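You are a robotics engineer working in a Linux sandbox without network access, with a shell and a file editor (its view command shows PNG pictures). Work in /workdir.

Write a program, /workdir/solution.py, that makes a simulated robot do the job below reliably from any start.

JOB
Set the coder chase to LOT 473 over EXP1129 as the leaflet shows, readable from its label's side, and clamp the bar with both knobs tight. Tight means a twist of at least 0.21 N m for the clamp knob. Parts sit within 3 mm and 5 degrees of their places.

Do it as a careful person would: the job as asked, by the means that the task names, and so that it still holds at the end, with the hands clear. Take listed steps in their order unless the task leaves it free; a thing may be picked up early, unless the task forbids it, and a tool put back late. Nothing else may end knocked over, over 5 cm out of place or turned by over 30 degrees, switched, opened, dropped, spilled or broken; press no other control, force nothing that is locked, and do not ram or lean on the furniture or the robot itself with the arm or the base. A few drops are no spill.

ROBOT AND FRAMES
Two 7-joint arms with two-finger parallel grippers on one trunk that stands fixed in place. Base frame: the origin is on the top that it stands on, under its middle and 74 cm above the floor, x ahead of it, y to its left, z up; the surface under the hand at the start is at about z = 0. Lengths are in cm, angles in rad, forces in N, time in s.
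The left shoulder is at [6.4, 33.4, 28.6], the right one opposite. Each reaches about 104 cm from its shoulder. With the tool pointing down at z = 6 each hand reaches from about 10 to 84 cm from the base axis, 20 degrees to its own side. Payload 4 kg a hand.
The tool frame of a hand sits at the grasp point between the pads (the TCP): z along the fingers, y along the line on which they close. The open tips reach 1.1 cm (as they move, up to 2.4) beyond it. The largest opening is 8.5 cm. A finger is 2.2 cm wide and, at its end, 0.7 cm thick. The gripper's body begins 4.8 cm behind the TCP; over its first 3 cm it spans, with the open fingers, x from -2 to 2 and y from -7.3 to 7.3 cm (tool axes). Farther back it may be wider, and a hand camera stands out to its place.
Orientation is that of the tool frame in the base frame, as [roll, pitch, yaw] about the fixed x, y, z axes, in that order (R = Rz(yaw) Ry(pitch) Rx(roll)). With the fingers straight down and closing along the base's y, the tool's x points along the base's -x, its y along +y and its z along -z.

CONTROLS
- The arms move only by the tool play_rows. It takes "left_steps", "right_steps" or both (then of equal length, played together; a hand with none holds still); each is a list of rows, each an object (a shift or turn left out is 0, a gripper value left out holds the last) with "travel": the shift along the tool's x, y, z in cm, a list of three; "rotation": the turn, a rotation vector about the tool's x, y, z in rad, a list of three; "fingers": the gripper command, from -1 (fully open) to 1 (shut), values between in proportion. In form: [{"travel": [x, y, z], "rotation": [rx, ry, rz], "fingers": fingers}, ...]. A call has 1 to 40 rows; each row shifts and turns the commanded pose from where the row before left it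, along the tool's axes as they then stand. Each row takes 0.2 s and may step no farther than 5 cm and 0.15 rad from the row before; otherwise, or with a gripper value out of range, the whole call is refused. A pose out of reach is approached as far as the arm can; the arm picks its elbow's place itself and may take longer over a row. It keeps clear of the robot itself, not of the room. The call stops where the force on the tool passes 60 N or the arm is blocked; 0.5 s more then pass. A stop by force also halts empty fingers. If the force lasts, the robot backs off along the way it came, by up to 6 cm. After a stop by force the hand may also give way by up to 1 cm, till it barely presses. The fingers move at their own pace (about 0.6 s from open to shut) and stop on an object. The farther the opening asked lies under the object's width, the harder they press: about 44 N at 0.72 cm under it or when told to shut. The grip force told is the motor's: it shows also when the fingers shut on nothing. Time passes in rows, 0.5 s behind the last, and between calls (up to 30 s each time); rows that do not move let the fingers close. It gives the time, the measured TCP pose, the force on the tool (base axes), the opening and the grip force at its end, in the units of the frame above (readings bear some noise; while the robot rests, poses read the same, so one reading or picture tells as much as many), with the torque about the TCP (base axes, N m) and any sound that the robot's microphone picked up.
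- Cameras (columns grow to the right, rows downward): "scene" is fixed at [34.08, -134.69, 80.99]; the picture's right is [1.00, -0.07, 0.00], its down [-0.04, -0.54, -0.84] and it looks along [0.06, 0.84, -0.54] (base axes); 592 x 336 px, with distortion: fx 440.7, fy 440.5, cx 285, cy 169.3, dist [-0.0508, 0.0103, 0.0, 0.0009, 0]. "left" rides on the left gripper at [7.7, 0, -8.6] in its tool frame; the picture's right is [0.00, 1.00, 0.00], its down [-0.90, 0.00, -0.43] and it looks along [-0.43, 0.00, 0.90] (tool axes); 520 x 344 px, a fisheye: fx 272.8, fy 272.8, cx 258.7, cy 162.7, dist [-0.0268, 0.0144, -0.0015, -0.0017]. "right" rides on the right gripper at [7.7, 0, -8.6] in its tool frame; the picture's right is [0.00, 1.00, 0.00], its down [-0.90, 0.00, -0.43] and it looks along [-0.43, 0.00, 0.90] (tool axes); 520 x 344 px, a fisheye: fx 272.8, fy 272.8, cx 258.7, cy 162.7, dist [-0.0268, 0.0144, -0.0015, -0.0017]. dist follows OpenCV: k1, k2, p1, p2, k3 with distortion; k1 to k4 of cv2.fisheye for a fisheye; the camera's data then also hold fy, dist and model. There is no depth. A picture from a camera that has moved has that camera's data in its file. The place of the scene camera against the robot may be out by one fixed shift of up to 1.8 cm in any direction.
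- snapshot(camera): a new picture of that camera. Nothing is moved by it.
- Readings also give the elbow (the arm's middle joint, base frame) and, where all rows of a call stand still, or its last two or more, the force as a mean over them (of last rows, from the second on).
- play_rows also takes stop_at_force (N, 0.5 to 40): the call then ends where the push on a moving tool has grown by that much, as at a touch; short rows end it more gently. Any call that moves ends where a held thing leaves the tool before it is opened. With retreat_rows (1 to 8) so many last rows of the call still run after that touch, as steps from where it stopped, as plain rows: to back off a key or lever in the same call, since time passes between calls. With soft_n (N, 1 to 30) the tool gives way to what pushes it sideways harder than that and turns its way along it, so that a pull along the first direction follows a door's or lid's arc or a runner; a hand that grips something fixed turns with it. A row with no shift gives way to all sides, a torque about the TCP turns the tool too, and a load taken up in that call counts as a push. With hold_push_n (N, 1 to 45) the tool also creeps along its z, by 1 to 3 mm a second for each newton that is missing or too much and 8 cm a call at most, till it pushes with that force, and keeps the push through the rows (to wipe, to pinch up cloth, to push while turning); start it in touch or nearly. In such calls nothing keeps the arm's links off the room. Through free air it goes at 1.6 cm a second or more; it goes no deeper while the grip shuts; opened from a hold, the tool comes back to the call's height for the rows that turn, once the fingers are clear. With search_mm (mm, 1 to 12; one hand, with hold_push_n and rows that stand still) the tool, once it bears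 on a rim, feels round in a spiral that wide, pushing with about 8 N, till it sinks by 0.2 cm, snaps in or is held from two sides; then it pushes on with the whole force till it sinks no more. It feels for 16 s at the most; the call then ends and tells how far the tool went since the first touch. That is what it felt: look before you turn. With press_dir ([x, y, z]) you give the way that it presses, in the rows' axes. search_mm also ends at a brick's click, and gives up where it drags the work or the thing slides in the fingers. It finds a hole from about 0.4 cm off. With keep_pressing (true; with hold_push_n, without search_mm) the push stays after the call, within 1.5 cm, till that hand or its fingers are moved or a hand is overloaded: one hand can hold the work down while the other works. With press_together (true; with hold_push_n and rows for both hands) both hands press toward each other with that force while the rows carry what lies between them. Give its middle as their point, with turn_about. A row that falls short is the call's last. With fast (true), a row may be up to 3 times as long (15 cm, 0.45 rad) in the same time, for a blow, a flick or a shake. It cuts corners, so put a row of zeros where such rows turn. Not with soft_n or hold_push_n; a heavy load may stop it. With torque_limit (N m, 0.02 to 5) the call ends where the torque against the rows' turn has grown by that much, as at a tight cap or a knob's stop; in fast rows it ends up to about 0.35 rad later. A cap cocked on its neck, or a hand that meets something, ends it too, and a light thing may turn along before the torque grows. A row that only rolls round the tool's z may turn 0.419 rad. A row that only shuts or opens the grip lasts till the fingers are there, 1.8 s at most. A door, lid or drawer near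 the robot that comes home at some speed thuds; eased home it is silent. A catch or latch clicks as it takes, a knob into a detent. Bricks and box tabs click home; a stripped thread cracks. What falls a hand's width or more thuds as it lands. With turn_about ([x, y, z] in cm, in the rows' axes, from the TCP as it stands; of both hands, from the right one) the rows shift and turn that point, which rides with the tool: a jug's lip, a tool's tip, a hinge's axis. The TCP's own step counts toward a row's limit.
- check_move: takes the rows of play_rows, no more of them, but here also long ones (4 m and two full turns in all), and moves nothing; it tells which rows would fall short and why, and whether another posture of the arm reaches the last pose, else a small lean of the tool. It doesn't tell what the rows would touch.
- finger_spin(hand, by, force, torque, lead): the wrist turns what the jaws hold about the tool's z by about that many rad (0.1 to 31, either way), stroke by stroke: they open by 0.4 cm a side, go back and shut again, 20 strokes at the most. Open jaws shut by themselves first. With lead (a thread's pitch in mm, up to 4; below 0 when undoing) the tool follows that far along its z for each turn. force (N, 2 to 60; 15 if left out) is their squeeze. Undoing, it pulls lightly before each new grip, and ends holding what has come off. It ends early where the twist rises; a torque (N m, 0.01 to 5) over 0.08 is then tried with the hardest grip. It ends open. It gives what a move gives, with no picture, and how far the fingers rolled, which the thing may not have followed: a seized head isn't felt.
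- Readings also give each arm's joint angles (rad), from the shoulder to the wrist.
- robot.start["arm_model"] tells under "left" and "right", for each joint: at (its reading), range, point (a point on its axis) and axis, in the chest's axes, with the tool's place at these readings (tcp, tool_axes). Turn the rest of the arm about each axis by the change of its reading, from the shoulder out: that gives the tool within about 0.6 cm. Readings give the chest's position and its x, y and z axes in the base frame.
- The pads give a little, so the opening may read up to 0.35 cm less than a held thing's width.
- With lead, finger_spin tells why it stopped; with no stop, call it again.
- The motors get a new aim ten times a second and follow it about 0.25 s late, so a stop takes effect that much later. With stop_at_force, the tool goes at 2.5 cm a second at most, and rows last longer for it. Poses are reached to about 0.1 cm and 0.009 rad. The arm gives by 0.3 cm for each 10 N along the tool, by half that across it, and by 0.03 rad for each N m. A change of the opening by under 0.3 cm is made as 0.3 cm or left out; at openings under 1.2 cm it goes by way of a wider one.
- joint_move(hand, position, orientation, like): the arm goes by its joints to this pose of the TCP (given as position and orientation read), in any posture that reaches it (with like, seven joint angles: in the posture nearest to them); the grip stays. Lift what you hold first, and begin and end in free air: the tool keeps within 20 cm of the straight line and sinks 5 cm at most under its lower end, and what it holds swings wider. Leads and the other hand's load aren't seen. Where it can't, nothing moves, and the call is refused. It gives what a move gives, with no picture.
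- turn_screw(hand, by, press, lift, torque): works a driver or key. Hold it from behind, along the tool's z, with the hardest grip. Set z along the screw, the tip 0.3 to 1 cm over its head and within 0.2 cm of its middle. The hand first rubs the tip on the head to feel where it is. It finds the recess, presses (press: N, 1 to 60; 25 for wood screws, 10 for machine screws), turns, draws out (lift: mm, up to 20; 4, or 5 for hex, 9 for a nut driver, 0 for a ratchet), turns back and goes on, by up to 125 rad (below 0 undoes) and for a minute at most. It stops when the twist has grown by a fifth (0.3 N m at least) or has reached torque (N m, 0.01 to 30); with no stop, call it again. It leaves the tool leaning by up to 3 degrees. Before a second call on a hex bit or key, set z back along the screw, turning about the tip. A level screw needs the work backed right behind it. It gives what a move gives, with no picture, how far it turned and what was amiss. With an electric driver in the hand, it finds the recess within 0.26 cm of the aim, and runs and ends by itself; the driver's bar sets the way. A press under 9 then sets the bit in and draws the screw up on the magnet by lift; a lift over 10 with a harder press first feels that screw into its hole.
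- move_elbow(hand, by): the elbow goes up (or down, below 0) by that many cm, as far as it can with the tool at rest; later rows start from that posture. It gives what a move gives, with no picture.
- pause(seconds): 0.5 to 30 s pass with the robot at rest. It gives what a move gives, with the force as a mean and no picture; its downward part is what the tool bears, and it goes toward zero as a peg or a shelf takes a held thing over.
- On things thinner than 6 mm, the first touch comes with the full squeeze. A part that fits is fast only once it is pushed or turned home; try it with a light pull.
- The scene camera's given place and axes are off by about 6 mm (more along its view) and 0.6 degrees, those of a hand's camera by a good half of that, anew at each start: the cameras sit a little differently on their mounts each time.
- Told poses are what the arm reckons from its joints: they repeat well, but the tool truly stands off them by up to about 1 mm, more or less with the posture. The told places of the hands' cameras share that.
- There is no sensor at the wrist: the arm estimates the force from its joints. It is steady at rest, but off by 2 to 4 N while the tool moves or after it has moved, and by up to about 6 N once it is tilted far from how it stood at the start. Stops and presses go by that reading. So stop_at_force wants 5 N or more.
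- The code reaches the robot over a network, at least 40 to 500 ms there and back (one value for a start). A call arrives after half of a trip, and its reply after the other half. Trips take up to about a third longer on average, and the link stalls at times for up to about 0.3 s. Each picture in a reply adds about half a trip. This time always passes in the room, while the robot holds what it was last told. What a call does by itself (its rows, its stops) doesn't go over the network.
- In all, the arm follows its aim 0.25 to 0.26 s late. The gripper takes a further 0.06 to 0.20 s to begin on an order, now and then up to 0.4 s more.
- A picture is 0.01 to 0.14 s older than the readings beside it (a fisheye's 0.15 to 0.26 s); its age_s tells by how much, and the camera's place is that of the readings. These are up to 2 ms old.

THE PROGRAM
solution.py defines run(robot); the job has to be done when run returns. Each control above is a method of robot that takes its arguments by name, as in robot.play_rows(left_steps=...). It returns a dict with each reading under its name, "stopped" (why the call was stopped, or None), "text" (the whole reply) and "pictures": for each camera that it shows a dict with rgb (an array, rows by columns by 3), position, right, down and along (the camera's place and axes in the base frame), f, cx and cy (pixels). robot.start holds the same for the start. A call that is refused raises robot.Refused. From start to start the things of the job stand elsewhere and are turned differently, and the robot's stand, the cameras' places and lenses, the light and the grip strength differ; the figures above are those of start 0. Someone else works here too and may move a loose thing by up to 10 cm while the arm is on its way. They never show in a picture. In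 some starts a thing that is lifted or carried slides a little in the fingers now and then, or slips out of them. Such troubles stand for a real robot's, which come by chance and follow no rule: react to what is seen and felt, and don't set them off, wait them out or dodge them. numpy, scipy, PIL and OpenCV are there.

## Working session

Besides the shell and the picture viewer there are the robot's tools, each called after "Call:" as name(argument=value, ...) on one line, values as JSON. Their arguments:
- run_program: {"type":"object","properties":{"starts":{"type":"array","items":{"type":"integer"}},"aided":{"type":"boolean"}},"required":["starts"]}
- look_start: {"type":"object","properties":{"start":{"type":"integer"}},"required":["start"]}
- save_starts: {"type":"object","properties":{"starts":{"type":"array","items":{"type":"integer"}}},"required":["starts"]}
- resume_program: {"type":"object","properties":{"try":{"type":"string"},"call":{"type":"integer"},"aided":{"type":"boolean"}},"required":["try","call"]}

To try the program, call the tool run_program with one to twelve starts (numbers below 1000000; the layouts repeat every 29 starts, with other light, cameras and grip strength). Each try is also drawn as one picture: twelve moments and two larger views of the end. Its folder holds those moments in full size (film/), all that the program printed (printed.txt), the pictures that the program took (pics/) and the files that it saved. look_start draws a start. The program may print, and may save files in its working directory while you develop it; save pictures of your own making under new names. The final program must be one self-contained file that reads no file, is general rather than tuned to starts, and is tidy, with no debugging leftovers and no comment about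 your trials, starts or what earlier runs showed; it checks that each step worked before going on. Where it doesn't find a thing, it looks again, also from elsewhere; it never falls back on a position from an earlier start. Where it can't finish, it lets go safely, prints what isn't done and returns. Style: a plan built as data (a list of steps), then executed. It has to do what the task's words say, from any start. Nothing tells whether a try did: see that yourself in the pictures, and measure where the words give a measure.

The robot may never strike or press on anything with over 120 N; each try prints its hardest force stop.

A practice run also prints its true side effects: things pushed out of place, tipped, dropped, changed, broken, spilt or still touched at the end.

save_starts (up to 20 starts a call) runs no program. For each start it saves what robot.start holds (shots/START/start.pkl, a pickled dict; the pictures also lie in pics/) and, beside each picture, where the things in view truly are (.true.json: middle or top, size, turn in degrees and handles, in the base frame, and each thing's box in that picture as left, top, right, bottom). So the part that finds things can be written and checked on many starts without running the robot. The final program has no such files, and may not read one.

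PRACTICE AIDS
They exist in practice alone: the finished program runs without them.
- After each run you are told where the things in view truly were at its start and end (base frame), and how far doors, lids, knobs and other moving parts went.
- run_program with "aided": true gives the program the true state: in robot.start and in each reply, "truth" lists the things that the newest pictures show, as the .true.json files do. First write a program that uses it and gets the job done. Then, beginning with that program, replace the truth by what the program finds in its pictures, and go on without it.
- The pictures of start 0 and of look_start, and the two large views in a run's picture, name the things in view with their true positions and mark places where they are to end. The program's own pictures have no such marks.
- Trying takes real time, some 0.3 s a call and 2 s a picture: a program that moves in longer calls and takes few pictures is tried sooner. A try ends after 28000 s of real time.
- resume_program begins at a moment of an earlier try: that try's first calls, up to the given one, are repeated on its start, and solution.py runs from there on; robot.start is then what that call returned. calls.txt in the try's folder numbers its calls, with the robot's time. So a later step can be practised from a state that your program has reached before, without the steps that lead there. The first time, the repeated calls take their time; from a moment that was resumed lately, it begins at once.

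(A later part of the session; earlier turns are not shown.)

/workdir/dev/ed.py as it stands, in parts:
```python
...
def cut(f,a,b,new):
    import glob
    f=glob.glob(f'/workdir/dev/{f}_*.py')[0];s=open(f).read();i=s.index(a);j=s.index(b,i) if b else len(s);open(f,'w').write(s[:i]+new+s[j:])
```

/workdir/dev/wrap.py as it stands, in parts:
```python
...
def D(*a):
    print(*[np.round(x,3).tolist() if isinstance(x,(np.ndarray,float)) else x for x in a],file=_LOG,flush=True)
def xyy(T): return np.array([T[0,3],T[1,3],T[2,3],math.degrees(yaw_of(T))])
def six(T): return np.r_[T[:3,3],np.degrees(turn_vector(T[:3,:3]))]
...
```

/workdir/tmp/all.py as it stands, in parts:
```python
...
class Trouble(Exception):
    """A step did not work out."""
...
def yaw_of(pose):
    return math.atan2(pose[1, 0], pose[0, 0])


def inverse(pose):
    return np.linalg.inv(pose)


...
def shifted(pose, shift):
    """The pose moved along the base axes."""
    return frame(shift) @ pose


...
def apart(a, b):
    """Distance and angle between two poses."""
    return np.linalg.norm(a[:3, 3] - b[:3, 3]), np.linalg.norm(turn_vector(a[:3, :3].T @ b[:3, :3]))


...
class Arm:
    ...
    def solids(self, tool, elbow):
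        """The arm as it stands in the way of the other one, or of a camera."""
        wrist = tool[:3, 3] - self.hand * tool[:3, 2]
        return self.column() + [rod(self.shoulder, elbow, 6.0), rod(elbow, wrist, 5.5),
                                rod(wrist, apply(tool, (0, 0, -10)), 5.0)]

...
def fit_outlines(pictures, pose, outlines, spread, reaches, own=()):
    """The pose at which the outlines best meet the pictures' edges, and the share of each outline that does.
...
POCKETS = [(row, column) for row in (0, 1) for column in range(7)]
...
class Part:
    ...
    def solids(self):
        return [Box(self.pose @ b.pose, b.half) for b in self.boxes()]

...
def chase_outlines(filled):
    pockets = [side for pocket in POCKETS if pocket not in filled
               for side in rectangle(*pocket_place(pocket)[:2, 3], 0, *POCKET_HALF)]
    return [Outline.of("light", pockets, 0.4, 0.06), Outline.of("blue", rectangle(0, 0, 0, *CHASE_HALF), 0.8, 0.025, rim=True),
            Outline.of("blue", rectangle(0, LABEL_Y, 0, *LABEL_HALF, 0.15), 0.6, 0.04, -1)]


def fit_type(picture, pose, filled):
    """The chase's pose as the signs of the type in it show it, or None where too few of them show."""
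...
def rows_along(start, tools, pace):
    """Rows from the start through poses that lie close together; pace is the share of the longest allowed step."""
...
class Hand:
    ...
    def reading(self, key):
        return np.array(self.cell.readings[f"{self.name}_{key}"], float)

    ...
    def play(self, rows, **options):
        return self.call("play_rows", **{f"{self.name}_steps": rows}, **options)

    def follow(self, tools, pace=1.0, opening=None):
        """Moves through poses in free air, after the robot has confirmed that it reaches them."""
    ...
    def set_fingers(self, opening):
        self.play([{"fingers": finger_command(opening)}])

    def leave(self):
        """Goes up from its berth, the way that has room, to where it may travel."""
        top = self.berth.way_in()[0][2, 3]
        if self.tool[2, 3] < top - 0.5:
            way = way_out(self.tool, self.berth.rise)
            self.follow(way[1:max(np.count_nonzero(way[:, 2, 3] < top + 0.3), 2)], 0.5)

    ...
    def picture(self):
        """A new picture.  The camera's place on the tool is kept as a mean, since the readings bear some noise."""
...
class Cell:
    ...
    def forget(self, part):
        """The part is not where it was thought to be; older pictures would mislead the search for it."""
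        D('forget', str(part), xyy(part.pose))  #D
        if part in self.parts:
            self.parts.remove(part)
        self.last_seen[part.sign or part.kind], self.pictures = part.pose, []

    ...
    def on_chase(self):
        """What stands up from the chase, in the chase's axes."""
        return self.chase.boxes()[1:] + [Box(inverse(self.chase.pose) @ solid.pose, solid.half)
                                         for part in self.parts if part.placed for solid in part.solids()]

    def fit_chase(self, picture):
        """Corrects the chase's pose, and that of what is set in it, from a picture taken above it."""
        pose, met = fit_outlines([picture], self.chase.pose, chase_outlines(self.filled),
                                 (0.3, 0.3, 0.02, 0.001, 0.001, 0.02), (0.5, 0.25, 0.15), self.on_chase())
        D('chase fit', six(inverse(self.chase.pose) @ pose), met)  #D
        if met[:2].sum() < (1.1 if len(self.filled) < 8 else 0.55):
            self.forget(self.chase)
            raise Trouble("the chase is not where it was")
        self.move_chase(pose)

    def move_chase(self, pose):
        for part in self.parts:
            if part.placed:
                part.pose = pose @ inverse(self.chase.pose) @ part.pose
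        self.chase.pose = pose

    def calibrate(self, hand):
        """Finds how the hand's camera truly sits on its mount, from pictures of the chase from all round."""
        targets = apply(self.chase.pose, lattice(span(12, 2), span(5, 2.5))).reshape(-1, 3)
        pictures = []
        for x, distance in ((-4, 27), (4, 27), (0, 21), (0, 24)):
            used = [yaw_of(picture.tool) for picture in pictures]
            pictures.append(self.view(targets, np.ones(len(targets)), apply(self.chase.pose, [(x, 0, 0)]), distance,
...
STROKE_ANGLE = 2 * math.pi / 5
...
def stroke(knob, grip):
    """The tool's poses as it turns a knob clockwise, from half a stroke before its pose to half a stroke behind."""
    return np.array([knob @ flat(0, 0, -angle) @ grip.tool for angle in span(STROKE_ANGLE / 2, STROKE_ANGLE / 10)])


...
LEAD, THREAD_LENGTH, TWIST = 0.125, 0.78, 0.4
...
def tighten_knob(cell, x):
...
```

```bash
cd /workdir; cat dev/p8_grips.py
```

```text
# ---------------------------------------------------------------- choosing grips

RELAY_COST = 3.0
STROKE_ANGLE = 2 * math.pi / 5


@dataclass(eq=False)
class Grip:
    """The tool's pose in a part's axes, the width between the fingers, and how much is to be said against it."""
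    tool: np.ndarray
    width: float
    cost: float


def pinch(point, yaw, lean, beyond, width, cost):
    """The grip whose finger tips reach so far beyond a point of the part."""
    return Grip(pointing_down(*point, yaw, lean) @ frame((0, 0, beyond - tip_reach(width))), width, cost)


def block_grips():
    """The best grip takes the head by its ends, a little to the right, so the fingers pass the block set before it."""
    for quarter in range(4):
        yaw, width = quarter * math.pi / 2, 2 * HEAD_HALF[1 - quarter % 2]
        if quarter % 2 == 0:
            yield pinch((0.25, 0, -0.75), yaw, 0, 0.45, width, 0)
        for lean in (0, 0.16, 0.32, 0.48, 0.64, 0.79, -0.16, -0.32, -0.55, -0.79):
            yield pinch((0, 0, -0.75), yaw, lean, 0.15, width, 0.5 + 2 * abs(lean) + (lean < 0))


def fallen_grips():
    """Aslant, a lying block can be stood up and one on its head laid down; other grips only get it to a better place."""
    for quarter, side in itertools.product(range(4), (1, -1)):
        yaw, across = quarter * math.pi / 2, 1 - quarter % 2
        for lean, cost in ((0.79, 0), (0.68, 0.3), (0.9, 0.3), (1.2, 1), (1.57, 1), (1.95, 1.2), (2.36, 1.5)):
            yield pinch((0, 0, -0.75), yaw, side * lean, -0.1, 2 * HEAD_HALF[across], cost)
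        for lean, cost in ((2.36, 0), (2.75, 1)):
            yield pinch((0, 0, -2.7), yaw, side * lean, 0.1, 2 * SHANK_HALF[across], cost)
        for lean in (0, 0.5, -0.5):
            lengthways = pinch((0, 0, 0), side * math.pi / 2, lean, 0, TYPE_HEIGHT, 1.5 + abs(lean))
            lengthways.tool = flat(0, 0, yaw, -TYPE_HEIGHT / 2) @ frame(rotvec=(0, math.pi / 2, 0)) @ lengthways.tool
            yield lengthways


GRIPS = {
    "type": list(block_grips()),
    "fallen": list(fallen_grips()),
    "bar": [pinch((x, 0, -0.5), 0, lean, 0.22 - 0.8 * lean, 2 * BAR_HALF[1], x - 1.8 + 8 * lean)
            for x in (1.8, 3.2, 4.6) for lean in (0, 0.2)],
    "knob": [pinch((0, 0, 0.45 * abs(lean) - 0.95), 0, lean, 0.3, 3.0, 5 * abs(lean))
             for lean in (0, 0.25, -0.25, 0.5, 0.65, 0.79)],
}


@dataclass(eq=False)
class Berth:
    """A hand at a part that has the given pose, with the opening and the way out for which there is room."""
    hand: Hand
    grip: Grip
    pose: np.ndarray
    opening: float
    rise: float
    cost: float

    def way_in(self, pose=None):
        return way_out((self.pose if pose is None else pose) @ self.grip.tool, self.rise)[::-1]


def from_above(pose, grip):
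    return (pose @ grip.tool)[2, 2] < -0.6


def berths(cell, part, poses, hands=None, grips=None, plays=(2.0, 1.2, 0.7), rises=(4.3, 1.0), cost=0.0, nearer=0.0):
    """All the ways in which a hand can stand at the part, were it at one of these poses.

    With nearer, the fingers may come that much closer to the things round it.
    """
    among, found = [solid.grown(-nearer) for solid in cell.low_solids(poses[0], [part])], []
    for hand, pose, grip in itertools.product(hands or cell.hands, poses, grips or GRIPS[part.kind]):
        tool, load = pose @ grip.tool, part.balls(inverse(grip.tool))
        if not from_above(pose, grip) or hand.arm.room(hand.arm.posture(tool[None]))[0] < 0:
            continue
        for rise, play in itertools.product(rises, plays):
            way = way_out(tool, rise)
            slack = min(hand.slack(way, grip.width + play, among=among).min(),
                        hand.slack(way[:1], grip.width, among=among)[0])
            if slack > 0 and hand.slack(way[-1:], grip.width + play, load)[0] > -1:
                reach = hand.arm.room(hand.arm.posture(way)).min()
                price = cost + grip.cost + 0.5 * (plays[0] - play) + 0.2 * (rises[0] - rise) + max(1 - 8 * reach, 0)
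                found.append(Berth(hand, grip, pose, grip.width + play, rise, price + hand.shunned(way[-1])))
                break
    return sorted(found, key=lambda berth: berth.cost)


def taking_berths(cell, part, poses, hands=None, grips=None):
    return berths(cell, part, poses, hands, grips) or berths(cell, part, poses, hands, grips, (0.6,), nearer=0.4)


def free_spots(cell, part, towards):
    """Spots of bare bench with room to set the part down and take it up again, the handiest first."""
    radius = 15 if part.kind == "bar" else 5
    bare = cv2.erode(cv2.morphologyEx(cell.top.astype(np.uint8), cv2.MORPH_CLOSE, np.ones((13, 13), np.uint8)),
                     cv2.getStructuringElement(cv2.MORPH_ELLIPSE, (21, 21)))
    spots = REACHED[::6, ::6][bare[::6, ::6] > 0]
    solids = cell.fixtures + [hand.arm.column()[0] for hand in cell.hands] + cell.low_solids(part.pose, [part], 200)
    room = np.min([solid.distance(spots + 2 * UP) for solid in solids], axis=0)
    detour = np.linalg.norm(spots - part.pose[:3, 3], axis=1) + np.linalg.norm(spots - towards[:3, 3], axis=1)
    order = np.argsort(detour - 8 * np.minimum(room, radius + 3))
    return spots[order][room[order] > (3 if part.kind == "bar" else radius)]


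def resting_poses(cell, part, spot, rest):
    """The poses in which the part has room to rest on that spot."""
    solids = cell.low_solids(frame(spot), [part]) + cell.fixtures
    poses = [flat(*spot[:2], yaw) @ rest for yaw in np.arange(0, 2 * math.pi, math.pi / 4)]
    return [pose for pose in poses if min(solid.distance(part.balls(pose)[:, :3]).min() for solid in solids) > 3]


def roomy_berths(cell, part, poses, hands=None, grips=None):
    return berths(cell, part, poses, hands, grips, (2.0,), (4.3,))


@dataclass
class Carry:
    """A hand takes a part at one berth and leaves it at another."""
    cost: float = math.inf
    take: Berth = None
    leave: Berth = None

    def or_cheaper(self, cell, take, leave, later=0.0):
        hand = take.hand
        spin = np.ptp(hand.arm.posture(np.array([take.pose, leave.pose]) @ take.grip.tool)[:, 6])
        cost = take.cost + leave.cost + later + 0.4 * (hand is not cell.busy) + (not hand.calibrated) + 0.05 * spin
        return Carry(cost, take, leave) if cost < self.cost else self


def plan_relay(cell, part, takes, rest, towards, onward, best, fair):
    """The best carry so far, or a cheaper one to a free spot, where onward(pose) tells the cost of going on.

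    The longer the search lasts, the more it settles for above a fair cost.
    """
    takes = [take for take in takes if from_above(rest, take.grip)][:6]
    for count, spot in enumerate(free_spots(cell, part, towards)[:150] if takes else ()):
        if best.cost < fair + count / 15:
            break
        for pose in resting_poses(cell, part, spot, rest):
            later = onward(pose) + RELAY_COST
            for take in takes if later < best.cost else ():
                for leave in roomy_berths(cell, part, [pose], [take.hand], [take.grip]):
                    best = best.or_cheaper(cell, take, leave, later)
    return best


def plan_carry(cell, part, takes, ends):
    """How to carry the part to one of the ends, or to a free spot for a change of grip."""
    def onward(pose):
        return next((again.cost + end.cost for end in ends[:4]
                     for again in roomy_berths(cell, part, part.likes(pose), [end.hand], [end.grip])), math.inf)

    best = Carry()
    if not ends:
        raise Trouble(f"no hand has room to set {part}")
    for take, end in itertools.product(takes, ends):
        if take.hand is end.hand and take.grip is end.grip:
            best = best.or_cheaper(cell, take, end)
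    fair = takes[0].cost + ends[0].cost + ends[0].grip.cost + RELAY_COST + 1.5
    best = plan_relay(cell, part, takes, UPRIGHT[part.kind], ends[0].pose, onward, best, fair)
    if best.take is None:
        raise Trouble(f"there is no way to carry {part}")
    return best


def plan_righting(cell, part, takes):
    """How to stand a fallen block up or, failing that, to lay it where that can be done."""
    aslant = [grip for grip in GRIPS["fallen"] if from_above(UPRIGHT["type"], grip)]
    best = Carry()
    for rest, grips in ((UPRIGHT["type"], GRIPS["type"][:1]), (LYING[0], aslant), (LYING[1], aslant)):
        def onward(pose):
            return min((berth.cost for berth in roomy_berths(cell, part, part.likes(pose), None, grips)),
                       default=math.inf)
        best = plan_relay(cell, part, takes, rest, part.pose, onward, best, RELAY_COST + 4)
        if best.take is not None:
            return best
    raise Trouble(f"there is no way to turn {part} over")


def spare_berth(cell, hand):
    """Where the hand can put the part that it holds on the bench."""
    part, grip = hand.load, hand.berth.grip
    rest = next(rest for rest in (UPRIGHT.get(part.kind, UPRIGHT["type"]), *LYING, ON_ITS_HEAD,
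                                  *(lying @ flat(0, 0, math.pi) for lying in LYING)) if from_above(rest, grip))
    for spot in free_spots(cell, part, part.pose)[:100]:
        poses = resting_poses(cell, part, spot, rest)
        found = poses and [berth for berth in roomy_berths(cell, part, poses, [hand], [grip])
                           if not hand.shunned(berth.way_in()[0])]
        if found:
            return min(found, key=lambda berth: berth.cost + apart(berth.pose, part.pose)[1])
    raise Trouble(f"there is no room to put {part} down")


def pocket_berths(cell, part, seat):
    """Where the fingers have no room beside the other blocks, they let go above them and the block slides home."""
    found = berths(cell, part, [seat], plays=(0.8,), rises=(3.0,))
    for short in (1.15, 1.5):
        early = berths(cell, part, [raised(seat, short)], plays=(0.8,), rises=(3 - short,), cost=4 * short)
        found += [berth for berth in early if not any(b.hand is berth.hand and b.grip is berth.grip for b in found)]
    return sorted(found, key=lambda berth: berth.cost)


def bar_berths(cell, part, seat):
    return berths(cell, part, part.likes(seat), plays=(1.2,), rises=(3.3,))


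def knob_berths(cell, part, seat):
    return berths(cell, part, part.likes(seat), None, GRIPS["knob"][:4], (1.2,), (3.0,))


def stroke(knob, grip):
    """The tool's poses as it turns a knob clockwise, from half a stroke before its pose to half a stroke behind."""
    return np.array([knob @ flat(0, 0, -angle) @ grip.tool for angle in span(STROKE_ANGLE / 2, STROKE_ANGLE / 10)])


def turning_berths(cell, part, seat):
    """The berths at a knob on its stud that leave room for a stroke, the roomiest first."""
    found, among = [], cell.low_solids(seat, [part])
    for berth in knob_berths(cell, part, seat):
        hand, tools = berth.hand, stroke(berth.pose, berth.grip)
        if hand.slack(tools, berth.opening, among=among).min() > 0:
            room = hand.slack(np.array([raised(tool, 2) for tool in tools]), berth.opening, among=[]).min()
            berth.cost += max(1 - room / 2, 0) + 0.3 * (hand is not cell.busy) + 1.0 * (not hand.calibrated)
            found.append(berth)
    return sorted(found, key=lambda berth: berth.cost)
```

```bash
cd /workdir; cat dev/p9_job.py; cat dev/wrap.py dev/build.sh
```

```text
# ---------------------------------------------------------------- handling the parts

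ON_THE_BENCH = (0.2, 0.2, 0, 0, 0, 0.05)


def look_at(cell, hand, part):
    """Corrects the pose of a loose part from a picture taken above it."""
    picture, name = hand.picture(), str(part)
    shows = part in cell.take_in(picture)
    if part.kind == "bar" and part in cell.parts:
        part.pose, shows = fit_part(picture, part, part.pose, (1, 1, 0, 0, 0, 0.1))
    if not shows:
        hand.failures.append(hand.tool)
        cell.forget(part)
    if not shows or str(part) != name:
        raise Trouble(f"{name} is not where it was")


def fit_load(hand, part, picture):
    """Corrects where the part sits in the fingers, between which it can slide and turn; tells whether it shows."""
    expected, across = picture.tool @ hand.held_at, np.abs(hand.held_at[1, :3])
    spread = np.r_[(0.12, 0.12, 0.5) * (1.1 - across), 0.005 + 0.1 * across]
    pose, shows = fit_part(picture, part, expected, (0, 0, 0.5, 0, 0, 0) if part.kind == "knob" else spread,
                           0.015 if part.look is None else 0.01)
    D('load', six(inverse(expected) @ pose))  #D
    if shows:
        hand.held_at = inverse(picture.tool) @ pose
    return shows


def measure_load(hand):
    """A new picture in which the held part is allowed for, and whether that shows in the fingers."""
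    picture = hand.picture()
    shows = fit_load(hand, hand.load, picture)
    picture.blockers += Part(hand.load.kind, picture.tool @ hand.held_at).solids()
    return picture, shows


def gripped(hand, part):
    """Whether the shut fingers hold the part; notes where.  If it is hidden from the camera, its width has to do."""
    picture, grip = hand.picture(), hand.berth.grip
    pose, shows = fit_part(picture, part, part.pose, ON_THE_BENCH)
    hidden = not picture.sees(part.face()).all()
    hand.held_at = inverse(grip.tool) if hidden and not shows else inverse(picture.tool) @ pose
    if part.kind == "type" and not hidden:
        hand.held_at[:3, :3] = grip.tool[:3, :3].T
        shows = fit_load(hand, part, picture)
        part.look = face_look(picture, picture.tool @ hand.held_at)
    D('held', six(grip.tool @ hand.held_at), hidden)  #D
    return (shows or hidden) and -0.45 < hand.opening - grip.width < 0.25


def take(cell, part, berth):
    """Looks at the part from above it, grips it where it now is and lifts it."""
    hand, part.pose, part.look = berth.hand, berth.pose, None
    hand.travel(berth.way_in()[0], berth.opening)
    if part.kind != "fallen":
        look_at(cell, hand, part)
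    D('take', hand.name, str(part), six(inverse(berth.pose) @ part.pose), xyy(part.pose), part.match, berth.opening, six(berth.grip.tool))  #D
    again = taking_berths(cell, part, [part.pose], [hand], [berth.grip])
    if not again or max(np.divide(apart(part.pose, berth.pose), (2.5, 0.4))) > 1:
        raise Trouble(f"{part} has to be taken in another way")
    hand.berth = berth = again[0]
    way = berth.way_in()
    hand.follow(way[:6], 0.6, berth.opening)
    if hand.feel(way[6:]):
        hand.set_fingers(0)
        D('gripped', hand.opening, hand.reading("gripper_force"))  #D
        if gripped(hand, part):
            hand.load = part
            return hand.leave()
        cell.forget(part)
    hand.failures.append(way[0])
    hand.let_go()
    raise Trouble(f"{part} was not gripped")


def set_down(cell, berth):
    """Stands the held part on the bench."""
    hand, part = berth.hand, berth.hand.load
    hand.travel(berth.way_in()[0])
    picture, _ = measure_load(hand)
    cell.take_in(picture)
    if not berths(cell, part, [berth.pose], [hand], [berth.grip], (1.2,), (berth.rise,)):
        raise Trouble(f"the place for {part} is taken")
    hand.berth = berth
    way = way_out(berth.pose @ inverse(hand.held_at), berth.rise)[::-1]
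    hand.follow(way[:6], 0.6)
    hand.feel([*way[6:], raised(way[-1], -0.4)], 6)
    hand.let_go()
    part.pose = berth.pose


def make_room(cell, part):
    """The berths at which the part can be taken.  While there are none, loose parts beside it are moved away."""
    def gap(other):
        return min(solid.distance(part.pose[:3, 3]) for solid in other.solids())

    for other in sorted((other for other in cell.loose() if other is not part), key=gap)[:4]:
        if gap(other) > 9 or taking_berths(cell, part, part.likes(part.pose)):
            break
        takes = taking_berths(cell, other, other.likes(other.pose))
        carry = plan_relay(cell, other, takes, UPRIGHT[other.kind], cell.chase.pose, lambda pose: 0, Carry(), 9)
        if carry.take is not None:
            take(cell, other, carry.take)
            set_down(cell, carry.leave)
    takes = taking_berths(cell, part, part.likes(part.pose))
    if not takes:
        cell.forget(part)
        raise Trouble(f"no hand has room to take {part}")
    return takes


def examine(cell, spot):
    """The block that has fallen at that spot, as pictures from three sides show it; None if there is none."""
    hands, pictures = [hand for hand in cell.hands if hand.calibrated], []
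    for _ in range(3):
        used = [yaw_of(picture.tool) for picture in pictures]
        pictures.append(cell.view(spot[None], np.ones(1), [spot], 22, hands, used))
        cell.take_in(pictures[-1])
    part = fit_silhouettes(pictures, spot, cell.low_solids(frame(spot)), (UPRIGHT["type"], *LYING, ON_ITS_HEAD))
    D('examined', part.match, part.pose[:3, 3], part.pose[:3, 2])  #D
    return part if part.match > 0.72 and part.pose[2, 2] < 0.5 else None


def wanted(cell, kind, sign=""):
    """A loose part of that kind.  If none is known it is looked for, and fallen blocks are stood up to be read."""
    def known():
        return [part for part in cell.loose() if (part.kind, part.sign) == (kind, sign)]

    def suspects():
        return [spot for picture in cell.pictures[-1:] if kind == "type"
                for spot in find_fallen(picture, cell.low_solids(picture.pose, reach=90))
                if all(np.linalg.norm(spot - other) > 2.5 for other in cleared)]

    cleared = []
    for _ in range(8):
        found = cell.search(lambda: known() or suspects(), cell.last_seen.get(sign or kind))
        if known():
            return max(known(), key=lambda part: part.match)
        if not found:
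            break
        fallen, cell.pictures = examine(cell, found[0]), []
        if fallen is None:
            cleared.append(found[0])
        else:
            cell.parts.append(fallen)
            try:
                carry = plan_righting(cell, fallen, make_room(cell, fallen))
            finally:
                cell.forget(fallen)
            take(cell, fallen, carry.take)
            set_down(cell, carry.leave)
            cell.last_seen[sign] = fallen.pose
    raise Trouble(f"{Part(kind, None, sign)} is not in sight")


def bring(cell, part, seat, berths_for):
    """Gets the part into a hand with a grip that suits its seat, which is given in the chase's axes.

    The hand ends above the seat.
    """
    for _ in range(6):
        ends = berths_for(cell, part, cell.chase.pose @ seat)
        carry = plan_carry(cell, part, make_room(cell, part), ends)
        hand = carry.take.hand
        if not hand.calibrated:
            cell.calibrate(hand)
            continue
        take(cell, part, carry.take)
        if carry.leave in ends:
            hand.travel(carry.leave.way_in()[0])
            hand.berth = carry.leave
            return hand
        set_down(cell, carry.leave)
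    raise Trouble(f"{part} cannot be brought to its place")


def lower_into_place(cell, hand, entry, beyond=0.0):
    """Lowers the held part to its berth and returns how far above that it ends.

    It feels for the way in where the part meets an edge, which lies entry above the berth.
    """
    part, berth = hand.load, hand.berth
    place = inverse(cell.chase.pose) @ berth.pose
    for _ in range(3):
        picture, shows = measure_load(hand)
        cell.fit_chase(picture)
        goal = cell.chase.pose @ place @ inverse(hand.held_at)
        way = way_out(goal, berth.rise)[::-1]
        if not shows or apart(goal, berth.pose @ berth.grip.tool)[1] > 0.25:
            raise Trouble(f"{part} has slid too far in the fingers")
        hand.follow([tool for tool in way if tool[2, 3] > goal[2, 3] + entry + 0.5], 0.5)
        hand.feel([raised(goal, -beyond)])
        if (hand.tool - goal)[2, 3] > entry / 2:
            hand.play([{}] * 2, hold_push_n=6, search_mm=4, press_dir=(-hand.tool[2, :3]).tolist())
            D('searched', six(inverse(goal) @ hand.tool), [(k, v) for k, v in cell.readings.items() if not k.startswith(('left', 'right', 'chest', 'text', 'pict'))])  #D
        if (hand.tool - goal)[2, 3] < entry / 2:
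            return (hand.tool - goal)[2, 3]
        hand.leave()
    raise Trouble(f"{part} does not go into its place")


def check_seat(cell, hand, part, seat):
    """How high the part stands above its seat; None if it shows there neither from the hand's place nor from another."""
    def seen_in(picture):
        place = cell.chase.pose @ seat
        pose, shows = fit_part(picture, part, place, (0.04, 0.04, 0.5, 0.003, 0.003, 0.02))
        D('seated', six(inverse(place) @ pose), shows)  #D
        return (pose - place)[2, 3] if shows else None

    part.look = None
    height = seen_in(hand.picture())
    if height is None:
        spot = (cell.chase.pose @ seat)[None, :3, 3]
        picture = cell.view(spot, np.ones(1), spot, 21, [hand], [yaw_of(hand.tool)])
        cell.fit_chase(picture)
        height = seen_in(picture)
    return height


def press_home(cell, hand, seat):
    """Pushes a part down with the shut fingers and returns how far above its seat they feel it."""
    tool = hand.berth.way_in()[0]
    hand.travel(tool, 0)
    tool = frame((cell.chase.pose @ seat - tool)[:3, 3] - tip_reach(0) * tool[:3, 2]) @ tool
    hand.follow([raised(tool, 4)], 0.5)
    hand.feel([tool], 12)
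    height = (hand.tool - tool)[2, 3]
    hand.leave()
    hand.set_fingers(hand.berth.opening)
    return height


def recover(cell):
    """After a trouble, the hands end empty and above the parts, and the chase's place is known."""
    for hand in cell.hands:
        if hand.load:
            hand.play([{}])
            hand.leave()
        elif hand.berth:
            hand.let_go()
    if cell.leaflet is not None and not cell.search(lambda: cell.chase in cell.parts, cell.last_seen.get("chase")):
        raise Trouble("the chase is not in sight")
    for hand in cell.hands:
        if hand.load:
            set_down(cell, spare_berth(cell, hand))


# ---------------------------------------------------------------- the steps of the job

LEAD, THREAD_LENGTH, TWIST = 0.125, 0.78, 0.4


def survey(cell):
    if cell.leaflet is None:
        cell.look_round()
    cell.search(lambda: cell.chase in cell.parts and not cell.lacking())
    if cell.chase not in cell.parts:
        raise Trouble("the chase is not in sight")


def set_type(cell, sign, pocket):
    part, seat = wanted(cell, "type", sign), pocket_place(pocket)
    hand = bring(cell, part, seat, pocket_berths)
    short = (hand.berth.pose - cell.chase.pose @ seat)[2, 3]
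    felt = short + lower_into_place(cell, hand, TYPE_HEIGHT - HEAD_HEIGHT - short)
    hand.let_go()
    height = check_seat(cell, hand, part, seat)
    if height is not None and min(height, felt) > 0.4:
        felt, height = press_home(cell, hand, seat), check_seat(cell, hand, part, seat)
    if height is None or min(height, felt) > 0.4:
        cell.forget(part)
        raise Trouble(f"{part} does not sit in its pocket")
    part.pose, part.placed, cell.filled[pocket] = cell.chase.pose @ seat, True, part


def lay_bar(cell):
    part, seat = wanted(cell, "bar"), frame((0, 0, SHOULDER + BAR_HEIGHT))
    hand = bring(cell, part, seat, bar_berths)
    felt = lower_into_place(cell, hand, STUD_TIP - SHOULDER, 0.2)
    hand.let_go()
    height = check_seat(cell, hand, part, seat)
    part.pose = cell.chase.pose @ seat
    if felt > 0.3 and (height is None or height > 0.4):
        part.pose = raised(part.pose, felt if height is None else height)
        raise Trouble("the bar does not lie on the type")
    part.placed = True


def knob_place(x):
    return frame((x, 0, SHOULDER + BAR_HEIGHT + KNOB_HEIGHT))


def put_knob(cell, x):
    part, seat = wanted(cell, "knob"), raised(knob_place(x), THREAD_LENGTH)
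    hand = bring(cell, part, seat, knob_berths)
    lower_into_place(cell, hand, STUD_TIP - SHOULDER - BAR_HEIGHT - THREAD_LENGTH, 0.3)
    hand.let_go()
    height = check_seat(cell, hand, part, seat)
    if height is None:
        cell.forget(part)
        raise Trouble("the knob does not sit on its stud")
    part.pose, part.placed = cell.chase.pose @ seat, True


def turn_tight(hand, part, knob, lowest):
    """Turns the knob between the fingers, stroke by stroke, until the twist has risen to TWIST three times over.

    After each stroke the hand takes for the stud's axis the place to which the knob has drawn it.
    """
    grip, stops, way = hand.berth.grip, 0, stroke(knob, hand.berth.grip)
    for _ in range(round(2 * math.pi / STROKE_ANGLE * (THREAD_LENGTH / LEAD + 4))):
        at = int(np.argmin([apart(hand.tool, tool)[1] for tool in way]))
        hand.follow(way[max(at - 1, 0)::-1])
        hand.set_fingers(0)
        if hand.opening < grip.width - 0.7:
            raise Trouble("the knob is not between the fingers")
        stopped = hand.play(rows_along(way[0], list(way[1:]), 0.5 if stops else 1), torque_limit=TWIST)["stopped"]
        stops = stops + 1 if stopped and "torque" in stopped else 0
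        held = hand.tool @ inverse(grip.tool)
        sunk = (STROKE_ANGLE / 2 - yaw_of(inverse(knob) @ held)) / (2 * math.pi) * LEAD
        D('stroke', stops, hand.opening, hand.reading("moment")[2], hand.reading("contact_force"), hand.reading("joint angles")[2], six(inverse(knob) @ held))  #D
        knob = shifted(knob, (*(held - knob)[:2, 3] / 2, max(-sunk, lowest - knob[2, 3])))
        part.pose, way = shifted(part.pose, (0, 0, (knob - part.pose)[2, 3])), stroke(knob, grip)
        hand.set_fingers(hand.berth.opening)
        if stops == 3:
            return hand.follow(way[1:len(way) // 2 + 1])
    raise Trouble("the knob does not get tight")


def tighten_knob(cell, x):
    seat = knob_place(x)
    part = min(cell.parts, key=lambda p: apart(p.pose, cell.chase.pose @ seat)[0] + 99 * (p.kind != "knob"))
    berth = next(iter(turning_berths(cell, part, cell.chase.pose @ seat)), None)
    if berth is None:
        raise Trouble("no hand has room to turn the knob")
    hand, place = berth.hand, inverse(cell.chase.pose) @ berth.pose
    if not hand.calibrated:
        cell.calibrate(hand)
    hand.travel(berth.way_in()[0], berth.opening)
    hand.berth = berth
    cell.fit_chase(hand.picture())
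    lowest = (cell.chase.pose @ seat)[2, 3]
    knob = raised(cell.chase.pose @ place, part.pose[2, 3] - lowest)
    way = berth.way_in(knob)
    hand.follow(way[1:-3], 0.6)
    if not hand.feel(way[-3:]):
        raise Trouble("the fingers do not get round the knob")
    try:
        turn_tight(hand, part, knob, lowest)
    except Trouble:
        hand.failures.append(berth.way_in()[0])
        raise
    hand.leave()
    height = check_seat(cell, hand, part, seat)
    if part.pose[2, 3] > lowest + 0.2 and (height is None or height > 0.4):
        raise Trouble("the knob sticks before it is down")


def clear_hands(cell):
    for hand in cell.hands:
        hand.withdraw()


LINES = ("LOT 473", "EXP1129")
PLAN = [
    ("find the parts", survey),
    *((f"set {sign} in line {row + 1}", set_type, sign, (row, column))
      for row, line in enumerate(LINES) for column, sign in enumerate(line) if sign != " "),
    ("lay the bar over the studs", lay_bar),
    ("put a knob on the left stud", put_knob, -STUD_X),
    ("put a knob on the right stud", put_knob, STUD_X),
    ("tighten the left knob", tighten_knob, -STUD_X),
    ("tighten the right knob", tighten_knob, STUD_X),
    ("clear the hands", clear_hands),
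]


def attempt(cell, name, step, *arguments):
    """Does a step, and does it again after a trouble; tells whether it is done."""
    for count in range(8):
        try:
            if count:
                recover(cell)
            step(cell, *arguments)
            return True
        except Trouble as trouble:
            print(f"{name}: {trouble}")
            D('TROUBLE', trouble)  #D
    return False


def run(robot):
    cell = Cell(robot)
    for index, step in enumerate(PLAN):
        if SKIP(cell, index): continue  #D
        if not attempt(cell, *step):
            for last_step in (recover, clear_hands):
                with contextlib.suppress(Trouble):
                    last_step(cell)
            print("Not done:", "; ".join(name for name, *_ in PLAN[index:]))
            return
    print("The chase is set and clamped.")
import pickle,time,os
_run=run
_LOG=open('log.txt','w');_N=[0]
def D(*a):
    print(*[np.round(x,3).tolist() if isinstance(x,(np.ndarray,float)) else x for x in a],file=_LOG,flush=True)
def xyy(T): return np.array([T[0,3],T[1,3],T[2,3],math.degrees(yaw_of(T))])
def six(T): return np.r_[T[:3,3],np.degrees(turn_vector(T[:3,:3]))]
RESUME=globals().get('RESUME');ONLY=globals().get('ONLY')
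def SKIP(cell,index):
    if RESUME:
        if index<RESUME[1]: return True
        if index==RESUME[1]:
            class U(pickle.Unpickler):
                def persistent_load(s,k): return {'robot':cell.robot,'cell':cell,'bank':cell.bank}.get(k) if k in('robot','cell','bank') else globals()[k]
            vars(cell).update(U(open(f'/workdir/runs/{RESUME[0]}/state{index}.pkl','rb')).load())
            cell.readings=cell.robot.start if 'left_position' in cell.robot.start else cell.readings
    if ONLY and index not in ONLY: return True
    D('=====',index,PLAN[index][0],cell.readings['time'],'call',_N[0])
    if index:
        class P(pickle.Pickler):
            def persistent_id(s,o):
                if o is cell.robot: return 'robot'
                if o is cell: return 'cell'
                if o is cell.bank: return 'bank'
                if isinstance(o,type) and globals().get(o.__name__) is o and o.__module__==Cell.__module__: return o.__name__
        d=dict(vars(cell));d['pictures']=[];d['readings']={k:v for k,v in cell.readings.items() if k!='pictures'}
        keep=[h.last_picture for h in cell.hands]
        for h in cell.hands:
            h.last_picture=p=copy.copy(h.last_picture);p.rgb=np.zeros(p.rgb.shape[:2]+(0,));p.blue=p.light=None
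        P(open(f'state{index}.pkl','wb')).dump(d)
        for h,p in zip(cell.hands,keep): h.last_picture=p
def run(robot):
    rec=[];t0=time.time()
    def pack(r):
        r=dict(r)
        if r.get('pictures'): r['pictures']={c:{**d,'rgb':cv2.imencode('.png',d['rgb'])[1]} for c,d in r['pictures'].items()}
        return r
    class R:
        start=robot.start; Refused=robot.Refused
        def __getattr__(s,k):
            def f(**a):
                _N[0]+=1
                try: r=getattr(robot,k)(**a)
                except robot.Refused as e:
                    rec.append((k,a,str(e)));D('#',len(rec),k,'REFUSED',e);raise
                rec.append((k,a,pack(r)))
                if r.get('sound') or r.get('sounds'): D('#',len(rec),'SOUND',r.get('sound') or r.get('sounds'))
                if k=='check_move':
                    if 'fall short' in r['text']: D('#',len(rec),r['text'][:5],r['text'].split('(',1)[-1][:100])
                elif k=='snapshot': D('#',len(rec),'snap',a['camera'])
                elif k!='play_rows' or r.get('stopped'): D('#',len(rec),k,{x:y for x,y in a.items() if 'steps' not in x and x not in('position','orientation','like')},(r.get('stopped') or '').split('; the commanded')[0][:160],r.get('time'))
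                return r
            return f
    r=R()
    if RESUME:
        r.start={**pickle.load(open(f'/workdir/runs/{RESUME[0]}/rec.pkl','rb'))['start'],**{k:v for k,v in robot.start.items() if k not in('pictures','arm_model')}}
        r.start['pictures']={c:{**d,'rgb':cv2.imdecode(d['rgb'],1)} for c,d in r.start['pictures'].items()}
    try: _run(r)
    finally:
        D('real',round(time.time()-t0),'cpu',round(time.process_time()))
        pickle.dump({'start':pack(r.start),'rec':rec},open('rec.pkl','wb'))
#!/bin/bash
# dev/build.sh final  -> tidy file;  dev/build.sh [extra.py] -> with recorder
cd /workdir
if [ "$1" = final ]; then cat dev/p[0-9]*.py | grep -v '#D$' > solution.py; else cat dev/p[0-9]*.py "$@" dev/wrap.py > solution.py; fi
python3 -c "import ast;ast.parse(open('solution.py').read())"; wc -l solution.py
```

```bash
cd /workdir; ls runs | tail -14; cat dev/f.sh; cat dev/lg; for r in $(ls runs | tail -22); do awk -v r=$r '/^=====/{s=$2} /^mount/{if(s>10)print r, s, $0}' runs/$r/log.txt; done | cut -c1-200
```

```text
030_start72
030_start73
030_start75
030_start77
030_start80
031_start102
031_start80
031_start81
031_start83
031_start84
031_start85
031_start86
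031_start87
031_start91
f () 
{ 
    awk -v a="$2" -v b="$3" '$0~a{f=1} $0~b{f=0} f' runs/$1/log.txt | grep -v "joint_move\|^new" | sed -E 's/\((left|right) hand\): the force on the tool changed by as much as was asked//; s/, /,/g; s/-0\.0\b/0/g; s/\b0\.0\b/0/g' | cut -c1-150 | head -${4:-40}
}
#!/bin/bash
grep -v "^new\|^# .* snap\|^  fit type\|move_elbow" /workdir/runs/$1/log.txt | sed -E 's/\((left|right) hand\): the force on the tool changed by as much as was asked//; s/, /,/g; s/-0\.0\b/0/g; s/\b0\.0\b/0/g' | cut -c1-${2:-200}
030_start66 15 mount left [0.062, 0.348, -0.236, 0.036, -0.072, 0.098] [35.781, -26.466, 2.698, -0.078, -0.017, -44.948] 0.89
```

```bash
cd /workdir; cat tmp/sg.py; cat dev/load.py
```

```text
exec(open('/workdir/dev/load.py').read())
N=[0]
def D(*a):
    if a[0]=='  signs': N[0]=a[1]
SIG=dict(zip([(0,c) for c in(0,1,2,4,5,6)]+[(1,c) for c in range(7)],"LOT473EXP1129"));A=[]
for d in sorted(glob.glob('runs/03[01]*')):
    r=d[5:];log=open(d+'/log.txt').read().split('\n');P=rec_pics(r);M={};step=0;out=[]
    for l in log:
        if l.startswith('mount '):
            v,c=eval('['+l[l.index('['):l.rindex(']')+1].replace('] [','],[')+']');M[l.split()[1]]=frame(v[:3],np.radians(v[3:]));C=frame(c[:3],np.radians(c[3:]))
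        if l.startswith('====='): step=int(l.split()[1])
        if ' snap ' in l: n=int(l.split()[1])
        if l.startswith('chase fit') and step>=14:
            p=P[n];p.pose=p.told@M[p.name];filled={k:Part('type',C@pocket_place(k),s) for k,s in SIG.items()}
            p.blockers+=Part('chase',C).solids()[1:]
            if step>14: p.blockers+=Part('bar',C@frame((0,0,2.5))).solids()
            if step>15: p.blockers+=Part('knob',C@frame((-10.2,0,5.1))).solids()
            if step>16: p.blockers+=Part('knob',C@frame((10.2,0,5.1))).solids()
            t=time.time();q=fit_type(p,C@flat(.3,-.2,.005),filled);t=time.time()-t
            if q is None: out.append(f'{step}:{N[0]} none');continue
            e=six(inverse(C)@q);x=10.2*(0,-1,1,-1,1)[step-14];s=(inverse(C)@q@frame((x,0,0)))[:2,3]-(x,0);A.append([*s,e[5]]);out.append(f'{step}:{N[0]} {s[0]:.2f},{s[1]:.2f},{e[5]:.1f}')
    print(r[4:],' | '.join(out),flush=True)
print(np.std(A,axis=0),t)
import sys,pickle,glob,json,time
src=''.join(open(f).read() for f in sorted(glob.glob('/workdir/dev/p[0-9]*.py')))
exec(compile(src,'/workdir/tmp/all.py','exec')); open('/workdir/tmp/all.py','w').write(src)
np.set_printoptions(precision=2,suppress=True,linewidth=170)
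def tool_from(r,h):
    T=np.eye(4);T[:3,3]=r[h+'_position'];T[:3,:3]=Rotation.from_euler('xyz',r[h+'_orientation']).as_matrix();return T
def mkpic(c,data,r,arms):
    bl=list(MAST)
    for h,A in arms.items():
        T=tool_from(r,h)
        if h==c: bl+=A.solids(T,np.array(r[h+'_elbow']))[:3]+finger_boxes(T,r[h+'_gripper_width'])
        else: bl+=A.solids(T,np.array(r[h+'_elbow']))+finger_boxes(T,r[h+'_gripper_width'])+[rod(apply(T,(0,0,-13)),apply(T,(7,0,-13)),5)]
    p=Picture(data,bl);p.name=c;return p
def start_pics(st):
    arms={h:Arm(h,st) for h in('left','right')}
    return [mkpic(c,d,st,arms) for c,d in st['pictures'].items()]
def run_pics(path):
    K=pickle.load(open(path,'rb'));st=K['start'];arms={h:Arm(h,st) for h in('left','right')}
    return start_pics(st),[mkpic(p[0],p[1],p[2],arms) for p in K['pics']]
def xyy(T): return np.array([T[0,3],T[1,3],math.degrees(yaw_of(T))])
def truth(s):
    T={}
    for c in ['scene','right','left']:
        for t in json.load(open(f'/workdir/shots/{s%29}/pics/000_{c}.true.json'))['things']: T[(t['name'],tuple(t['centre']))]=t
    return list(T.values())
def draw(p,pts,s=2,col=(0,255,255),im=None):
    if im is None: im=cv2.resize(p.rgb[...,::-1].astype(np.uint8),None,fx=s,fy=s,interpolation=cv2.INTER_CUBIC)
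    uv=p.project(np.asarray(pts,float).reshape(-1,3))
    for u in uv[p.inside(uv)]: cv2.circle(im,(int(round((u[0]+.5)*s-.5)),int(round((u[1]+.5)*s-.5))),1,col,-1)
    return im
NAMES={'letter l':'L','letter o':'O','letter t':'T','four':'4','seven':'7','three':'3','letter e':'E','letter x':'X','letter p':'P','one':'1','two':'2','nine':'9'}
def tname(t): return NAMES.get(t['name'].replace(' type block',''),t['name'].split()[-1])
def tpose(t): return flat(*t['centre'][:2],math.radians(t['yaw']),t['foot_top_z'][1] if 'chase' not in t['name'] else 2.5)
def D(*a): print(*[np.round(x,3).tolist() if isinstance(x,(np.ndarray,float)) else x for x in a])
def six(T): return np.r_[T[:3,3],np.degrees(turn_vector(T[:3,:3]))]
def unpack(r):
    if isinstance(r,dict) and r.get('pictures'):
        r=dict(r);r['pictures']={c:{**d,'rgb':cv2.imdecode(d['rgb'],1)} for c,d in r['pictures'].items()}
    return r
def load_rec(run):
    K=pickle.load(open(glob.glob(f'/workdir/runs/{run}/rec.pkl')[0],'rb'));return unpack(K['start']),K['rec']
def rec_pics(run):
    st,rec=load_rec(run);arms={h:Arm(h,st) for h in('left','right')};r=st;out={}
    for i,(k,a,x) in enumerate(rec):
        if k=='snapshot':
            p=out[i+1]=mkpic(a['camera'],unpack(x)['pictures'][a['camera']],r,arms);p.readings=r;p.number=i+1
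            if p.name!='scene': p.tool=p.told@inverse(Picture(st['pictures'][p.name],[]).told)@tool_from(st,p.name)
        elif k!='check_move' and isinstance(x,dict): r=x
    return out
class End(BaseException): pass
class Replay:
    class Refused(Exception): pass
    def __init__(s,run,upto=10**9): s.start,s.rec=load_rec(run);s.i=0;s.upto=upto
    def __getattr__(s,k):
        def f(**a):
            if s.i>=min(len(s.rec),s.upto): raise End()
            n,_,r=s.rec[s.i];s.i+=1
            if n!=k: raise End(f'diverged at {s.i}: {k} vs {n}')
            if isinstance(r,str): raise s.Refused(r)
            return unpack(r)
        return f
```

```bash
cd /workdir; cat > tmp/e.py <<'EOF'
exec(open('/workdir/dev/ed.py').read())
cut('p7','    def fit_chase(self, picture):','    def move_chase(','''    def fit_chase(self, picture):
        """Corrects the chase's pose, and that of what is set in it, from a picture taken above it.

        A full chase has no pockets to go by.  Its signs then tell the pose, and its outline hardly more than confirms it.
        """
        pose, spread = None, np.array([0.3, 0.3, 0.02, 0.001, 0.001, 0.02])
        if len(self.filled) >= len(POCKETS) - 1:
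            above = copy.copy(picture)
            above.blockers = picture.blockers + self.chase.solids()[1:] + [
                solid for part in self.parts if part.placed and part.kind != "type" for solid in part.solids()]
            pose, spread = fit_type(above, self.chase.pose, self.filled), spread / 10
        if pose is None:
            pose, met = fit_outlines([picture], self.chase.pose, chase_outlines(self.filled), spread, (0.5, 0.25, 0.15),
                                     self.on_chase())
            D('chase met', met)  #D
            if met[:2].sum() < (1.1 if len(self.filled) < 8 else 0.55):
                self.forget(self.chase)
                raise Trouble("the chase is not where it was")
        D('chase fit', six(inverse(self.chase.pose) @ pose))  #D
        self.move_chase(pose)

''')
EOF
cat dev/ed.py; . dev/f.sh; f 031_start80 "===== 17 " "===== 18 " 22; grep -h "chase fit" runs/031*/log.txt | awk '{print $(NF-2),$(NF-1),$NF}' | tr '\n' ' ' | cut -c1-1500
```

```text
def sub(f,a,b):
    import glob
    f=glob.glob(f'/workdir/dev/{f}_*.py')[0];s=open(f).read();assert s.count(a)==1,(f,a,s.count(a));open(f,'w').write(s.replace(a,b))
def cut(f,a,b,new):
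    import glob
    f=glob.glob(f'/workdir/dev/{f}_*.py')[0];s=open(f).read();i=s.index(a);j=s.index(b,i) if b else len(s);open(f,'w').write(s[:i]+new+s[j:])
===== 17 tighten the left knob 959.4 call 510
# 512 snap left
chase fit [0.453,-0.005,-0.008,-0.001,-0.011,-0.137] [0.375,0.789,0.8]
feel [-0.017,-0.009,0.018,0.199,0.047,0.347] [0.4,0.1,0.3]
stroke 0 2.96 0.24 [-6.3,0.4,0.9] -0.185 [-0.253,-0.55,0.011,-0.153,-0.168,-36.272]
stroke 0 2.99 0.4 [-7.7,-6.4,-0.3] -0.199 [0.07,-0.348,0.036,-0.262,-0.317,-35.986]
stroke 0 2.99 0.27 [-6.5,-5.5,0.5] -0.209 [-0.01,0.04,0.002,-0.247,0.105,-35.641]
stroke 0 2.96 0.23 [-7.6,-3.5,-0.5] -0.216 [-0.06,0.077,-0.023,0.156,0.405,-35.927]
stroke 0 2.96 0.24 [-8.1,-2.0,0] -0.229 [-0.044,0.053,0.022,-0.006,-0.094,-35.928]
stroke 0 2.96 0.17 [-7.8,-2.4,0] -0.234 [-0.006,0.003,0.047,0.207,-0.04,-35.641]
stroke 0 2.96 0.22 [-8.1,-0.5,-0.8] -0.244 [-0.05,0.04,-0.118,0.048,0.072,-35.928]
stroke 0 2.96 0.32 [-7.7,0.1,0.9] -0.253 [0.027,-0.017,0.037,-0.117,-0.058,-35.985]
stroke 0 2.96 0.27 [-8.5,-1.5,1.4] -0.258 [0.022,-0.014,0.022,-0.006,-0.094,-36.042]
stroke 0 2.96 0.19 [-7.1,-1.6,0.1] -0.262 [0.017,0.015,0.017,-0.006,-0.094,-35.985]
stroke 0 2.96 0.31 [-7.4,-1.0,-0.9] -0.267 [0.019,0.011,-0.028,0.066,0.128,-35.927]
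stroke 0 2.96 0.3 [-7.4,-4.7,0.3] -0.274 [0.049,-0.048,0.037,-0.172,-0.039,-36.272]
stroke 0 2.96 0.3 [-7.5,-3.8,-0.8] -0.276 [-0.052,0.029,-0.078,-0.247,0.106,-35.756]
stroke 0 2.96 0.33 [-7.9,-4.8,0] -0.276 [0.036,-0.021,0.077,0.03,0.016,-35.641]
stroke 0 2.96 0.26 [-6.3,-4.9,0] -0.279 [-0.024,0.029,-0.079,-0.006,-0.094,-35.871]
stroke 0 2.96 0.23 [-7.2,-1.7,-0.5] -0.283 [-0.047,0.036,0.036,0.115,-0.133,-36.272]
stroke 0 2.96 0.32 [-8.2,-1.5,0.4] -0.283 [-0.032,0.046,0.032,-0.027,0.218,-35.698]
stroke 0 2.96 0.37 [-8.5,-1.6,-0.5] -0.286 [0.005,-0.006,-0.014,-0.006,-0.093,-36.272]
[0.984, 1.0, 1.0] [0.993, 1.0, 0.933] [0.986, 1.0, 1.0] [0.99, 0.966, 0.967] [1.0, 0.953, 0.952] [0.978, 1.0, 0.933] [1.0, 0.953, 0.636] [0.933, 1.0, 0.967] [0.958, 1.0, 1.0] [0.965, 0.979, 0.96] [0.978, 0.983, 1.0] [0.931, 1.0, 0.889] [0.952, 1.0, 1.0] [0.375, 0.911, 1.0] [0.667, 0.977, 0.933] [0.5, 0.962, 1.0] [0.778, 0.975, 0.909] [0.25, 0.977, 0.5] [0.977, 1.0, 0.967] [1.0, 0.974, 0.967] [0.971, 0.886, 0.967] [0.972, 1.0, 0.0] [1.0, 0.975, 1.0] [1.0, 1.0, 0.966] [1.0, 0.975, 1.0] [0.893, 1.0, 1.0] [0.986, 0.886, 1.0] [1.0, 0.959, 0.955] [0.956, 0.931, 1.0] [1.0, 0.837, 1.0] [1.0, 0.97, 0.875] [0.5, 0.977, 1.0] [0.583, 1.0, 0.357] [0.375, 1.0, 0.889] [0.375, 0.789, 0.8] [0.0, 0.833, 0.25] [1.0, 1.0, 0.931] [1.0, 1.0, 0.933] [0.949, 0.886, 0.967] [0.969, 1.0, 0.966] [0.986, 0.977, 0.952] [1.0, 0.943, 0.923] [0.96, 1.0, 0.963] [0.973, 1.0, 1.0] [1.0, 0.886, 1.0] [1.0, 1.0, 0.9] [0.911, 0.965, 0.938] [1.0, 1.0, 0.947] [0.875, 1.0, 1.0] [0.125, 1.0, 1.0] [0.25, 0.714, 0.0] [0.375, 0.938, 0.125] [0.75, 1.0, 1.0] [0.25, 1.0, 0.25] [1.0, 1.0, 1.0] [0.993, 0.949, 0.933] [0.979, 0.951, 0.933] [0.991, 1.0, 0.867] [1.0, 0.85, 0.955] [1.0, 0.976, 0.966] [0.972, 0.975, 1.0] [0.986, 0.974, 0.967] [1.0, 1.0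, 1.0] [0.912, 0.911, 0.917] [0.978, 0.862, 1.0] [0.885, 1.0, 0.944] [0.833, 0.925, 0.875] [0.375, 1.0, 1.0] [0.375, 0.8, 0.7] [0.556, 0.5, 0.125] [0.75, 1.0, 0.9] [0.25, 0.837, 0.625] [0.976, 1.0, 0.966] [1.0, 0.98, 1.0] [0.986, 1.0, 0.967] [1.0, 0.982, 1.0] [0.986, 1.0, 0.952] [1.0, 
```

```bash
cd /workdir; cat >> tmp/e.py <<'EOF'
sub('p7','''                self.move_chase(pose)
                self.parts = [''','''                self.move_chase(pose)
                for hand in self.hands:
                    hand.calibrated = False
                self.parts = [''')
sub('p9','''        hand.leave()
    raise Trouble(f"{part} does not go into its place")''','''        hand.leave()
    hand.calibrated = False
    raise Trouble(f"{part} does not go into its place")''')
cut('p9','def turn_tight(','def tighten_knob(','''def turn_tight(hand, part, knob, lowest):
    """Turns the knob between the fingers, stroke by stroke, until the twist has risen to TWIST three times over.

    After each stroke the hand takes for the stud's axis the place to which the knob has drawn it.
    """
    grip, stops, way = hand.berth.grip, 0, stroke(knob, hand.berth.grip)
    for _ in range(round(2 * math.pi / STROKE_ANGLE * (THREAD_LENGTH / LEAD + 4))):
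        at = int(np.argmin([apart(hand.tool, tool)[1] for tool in way]))
        hand.follow(way[max(at - 1, 0)::-1])
        if apart(hand.tool, way[0])[0] > 0.1:
            hand.follow(way[:1])
        hand.set_fingers(0)
        if hand.opening < grip.width - 0.7:
            raise Trouble("the knob is not between the fingers")
        begun = hand.tool @ inverse(grip.tool)
        stopped = hand.play(rows_along(way[0], list(way[1:]), 0.5 if stops else 1), torque_limit=TWIST)["stopped"]
        stops = stops + 1 if stopped and "torque" in stopped else 0
        ended = hand.tool @ inverse(grip.tool)
        sunk = (STROKE_ANGLE / 2 - yaw_of(inverse(knob) @ ended)) / (2 * math.pi) * LEAD
        D('stroke', stops, hand.opening, hand.reading("moment")[2], hand.reading("contact_force"), (begun - knob)[:3, 3], (ended - knob)[:3, 3], xyy(ended)[3])  #D
        knob = shifted(knob, (*((begun + ended) / 2 - knob)[:2, 3], max(-sunk, lowest - knob[2, 3])))
        part.pose, way = shifted(part.pose, (0, 0, (knob - part.pose)[2, 3])), stroke(knob, grip)
        hand.set_fingers(hand.berth.opening)
        if stops == 3:
            return hand.follow(way[1:len(way) // 2 + 1])
    raise Trouble("the knob does not get tight")


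''')
EOF
python3 tmp/e.py; grep "=====" runs/031_start80/log.txt | tail -7; cat dev/x.py
cat > dev/x.py <<'EOF'
RESUME=('031_start80',17)
_tt=turn_tight
def turn_tight(hand,part,knob,lowest):
    return _tt(hand,part,shifted(knob,(0.3,-0.3,0)),lowest)
EOF
dev/build.sh dev/x.py; grep -n "510\|509" runs/031_start80/calls.txt | head
```

```text
===== 13 set 9 in line 2 830.5 call 425
===== 14 lay the bar over the studs 857.4 call 444
===== 15 put a knob on the left stud 886.3 call 464
===== 16 put a knob on the right stud 915.9 call 484
===== 17 tighten the left knob 959.4 call 510
===== 18 tighten the right knob 1248.0 call 685
===== 19 clear the hands 1551.7 call 862
RESUME=('022_start60',2);ONLY=[2]
Hand.pictures_taken=1
2239 solution.py
240:240 510.1 s joint_move
509:509 959.4 s play_rows
510:510 959.6 s snapshot
835:835 1509.4 s play_rows
```

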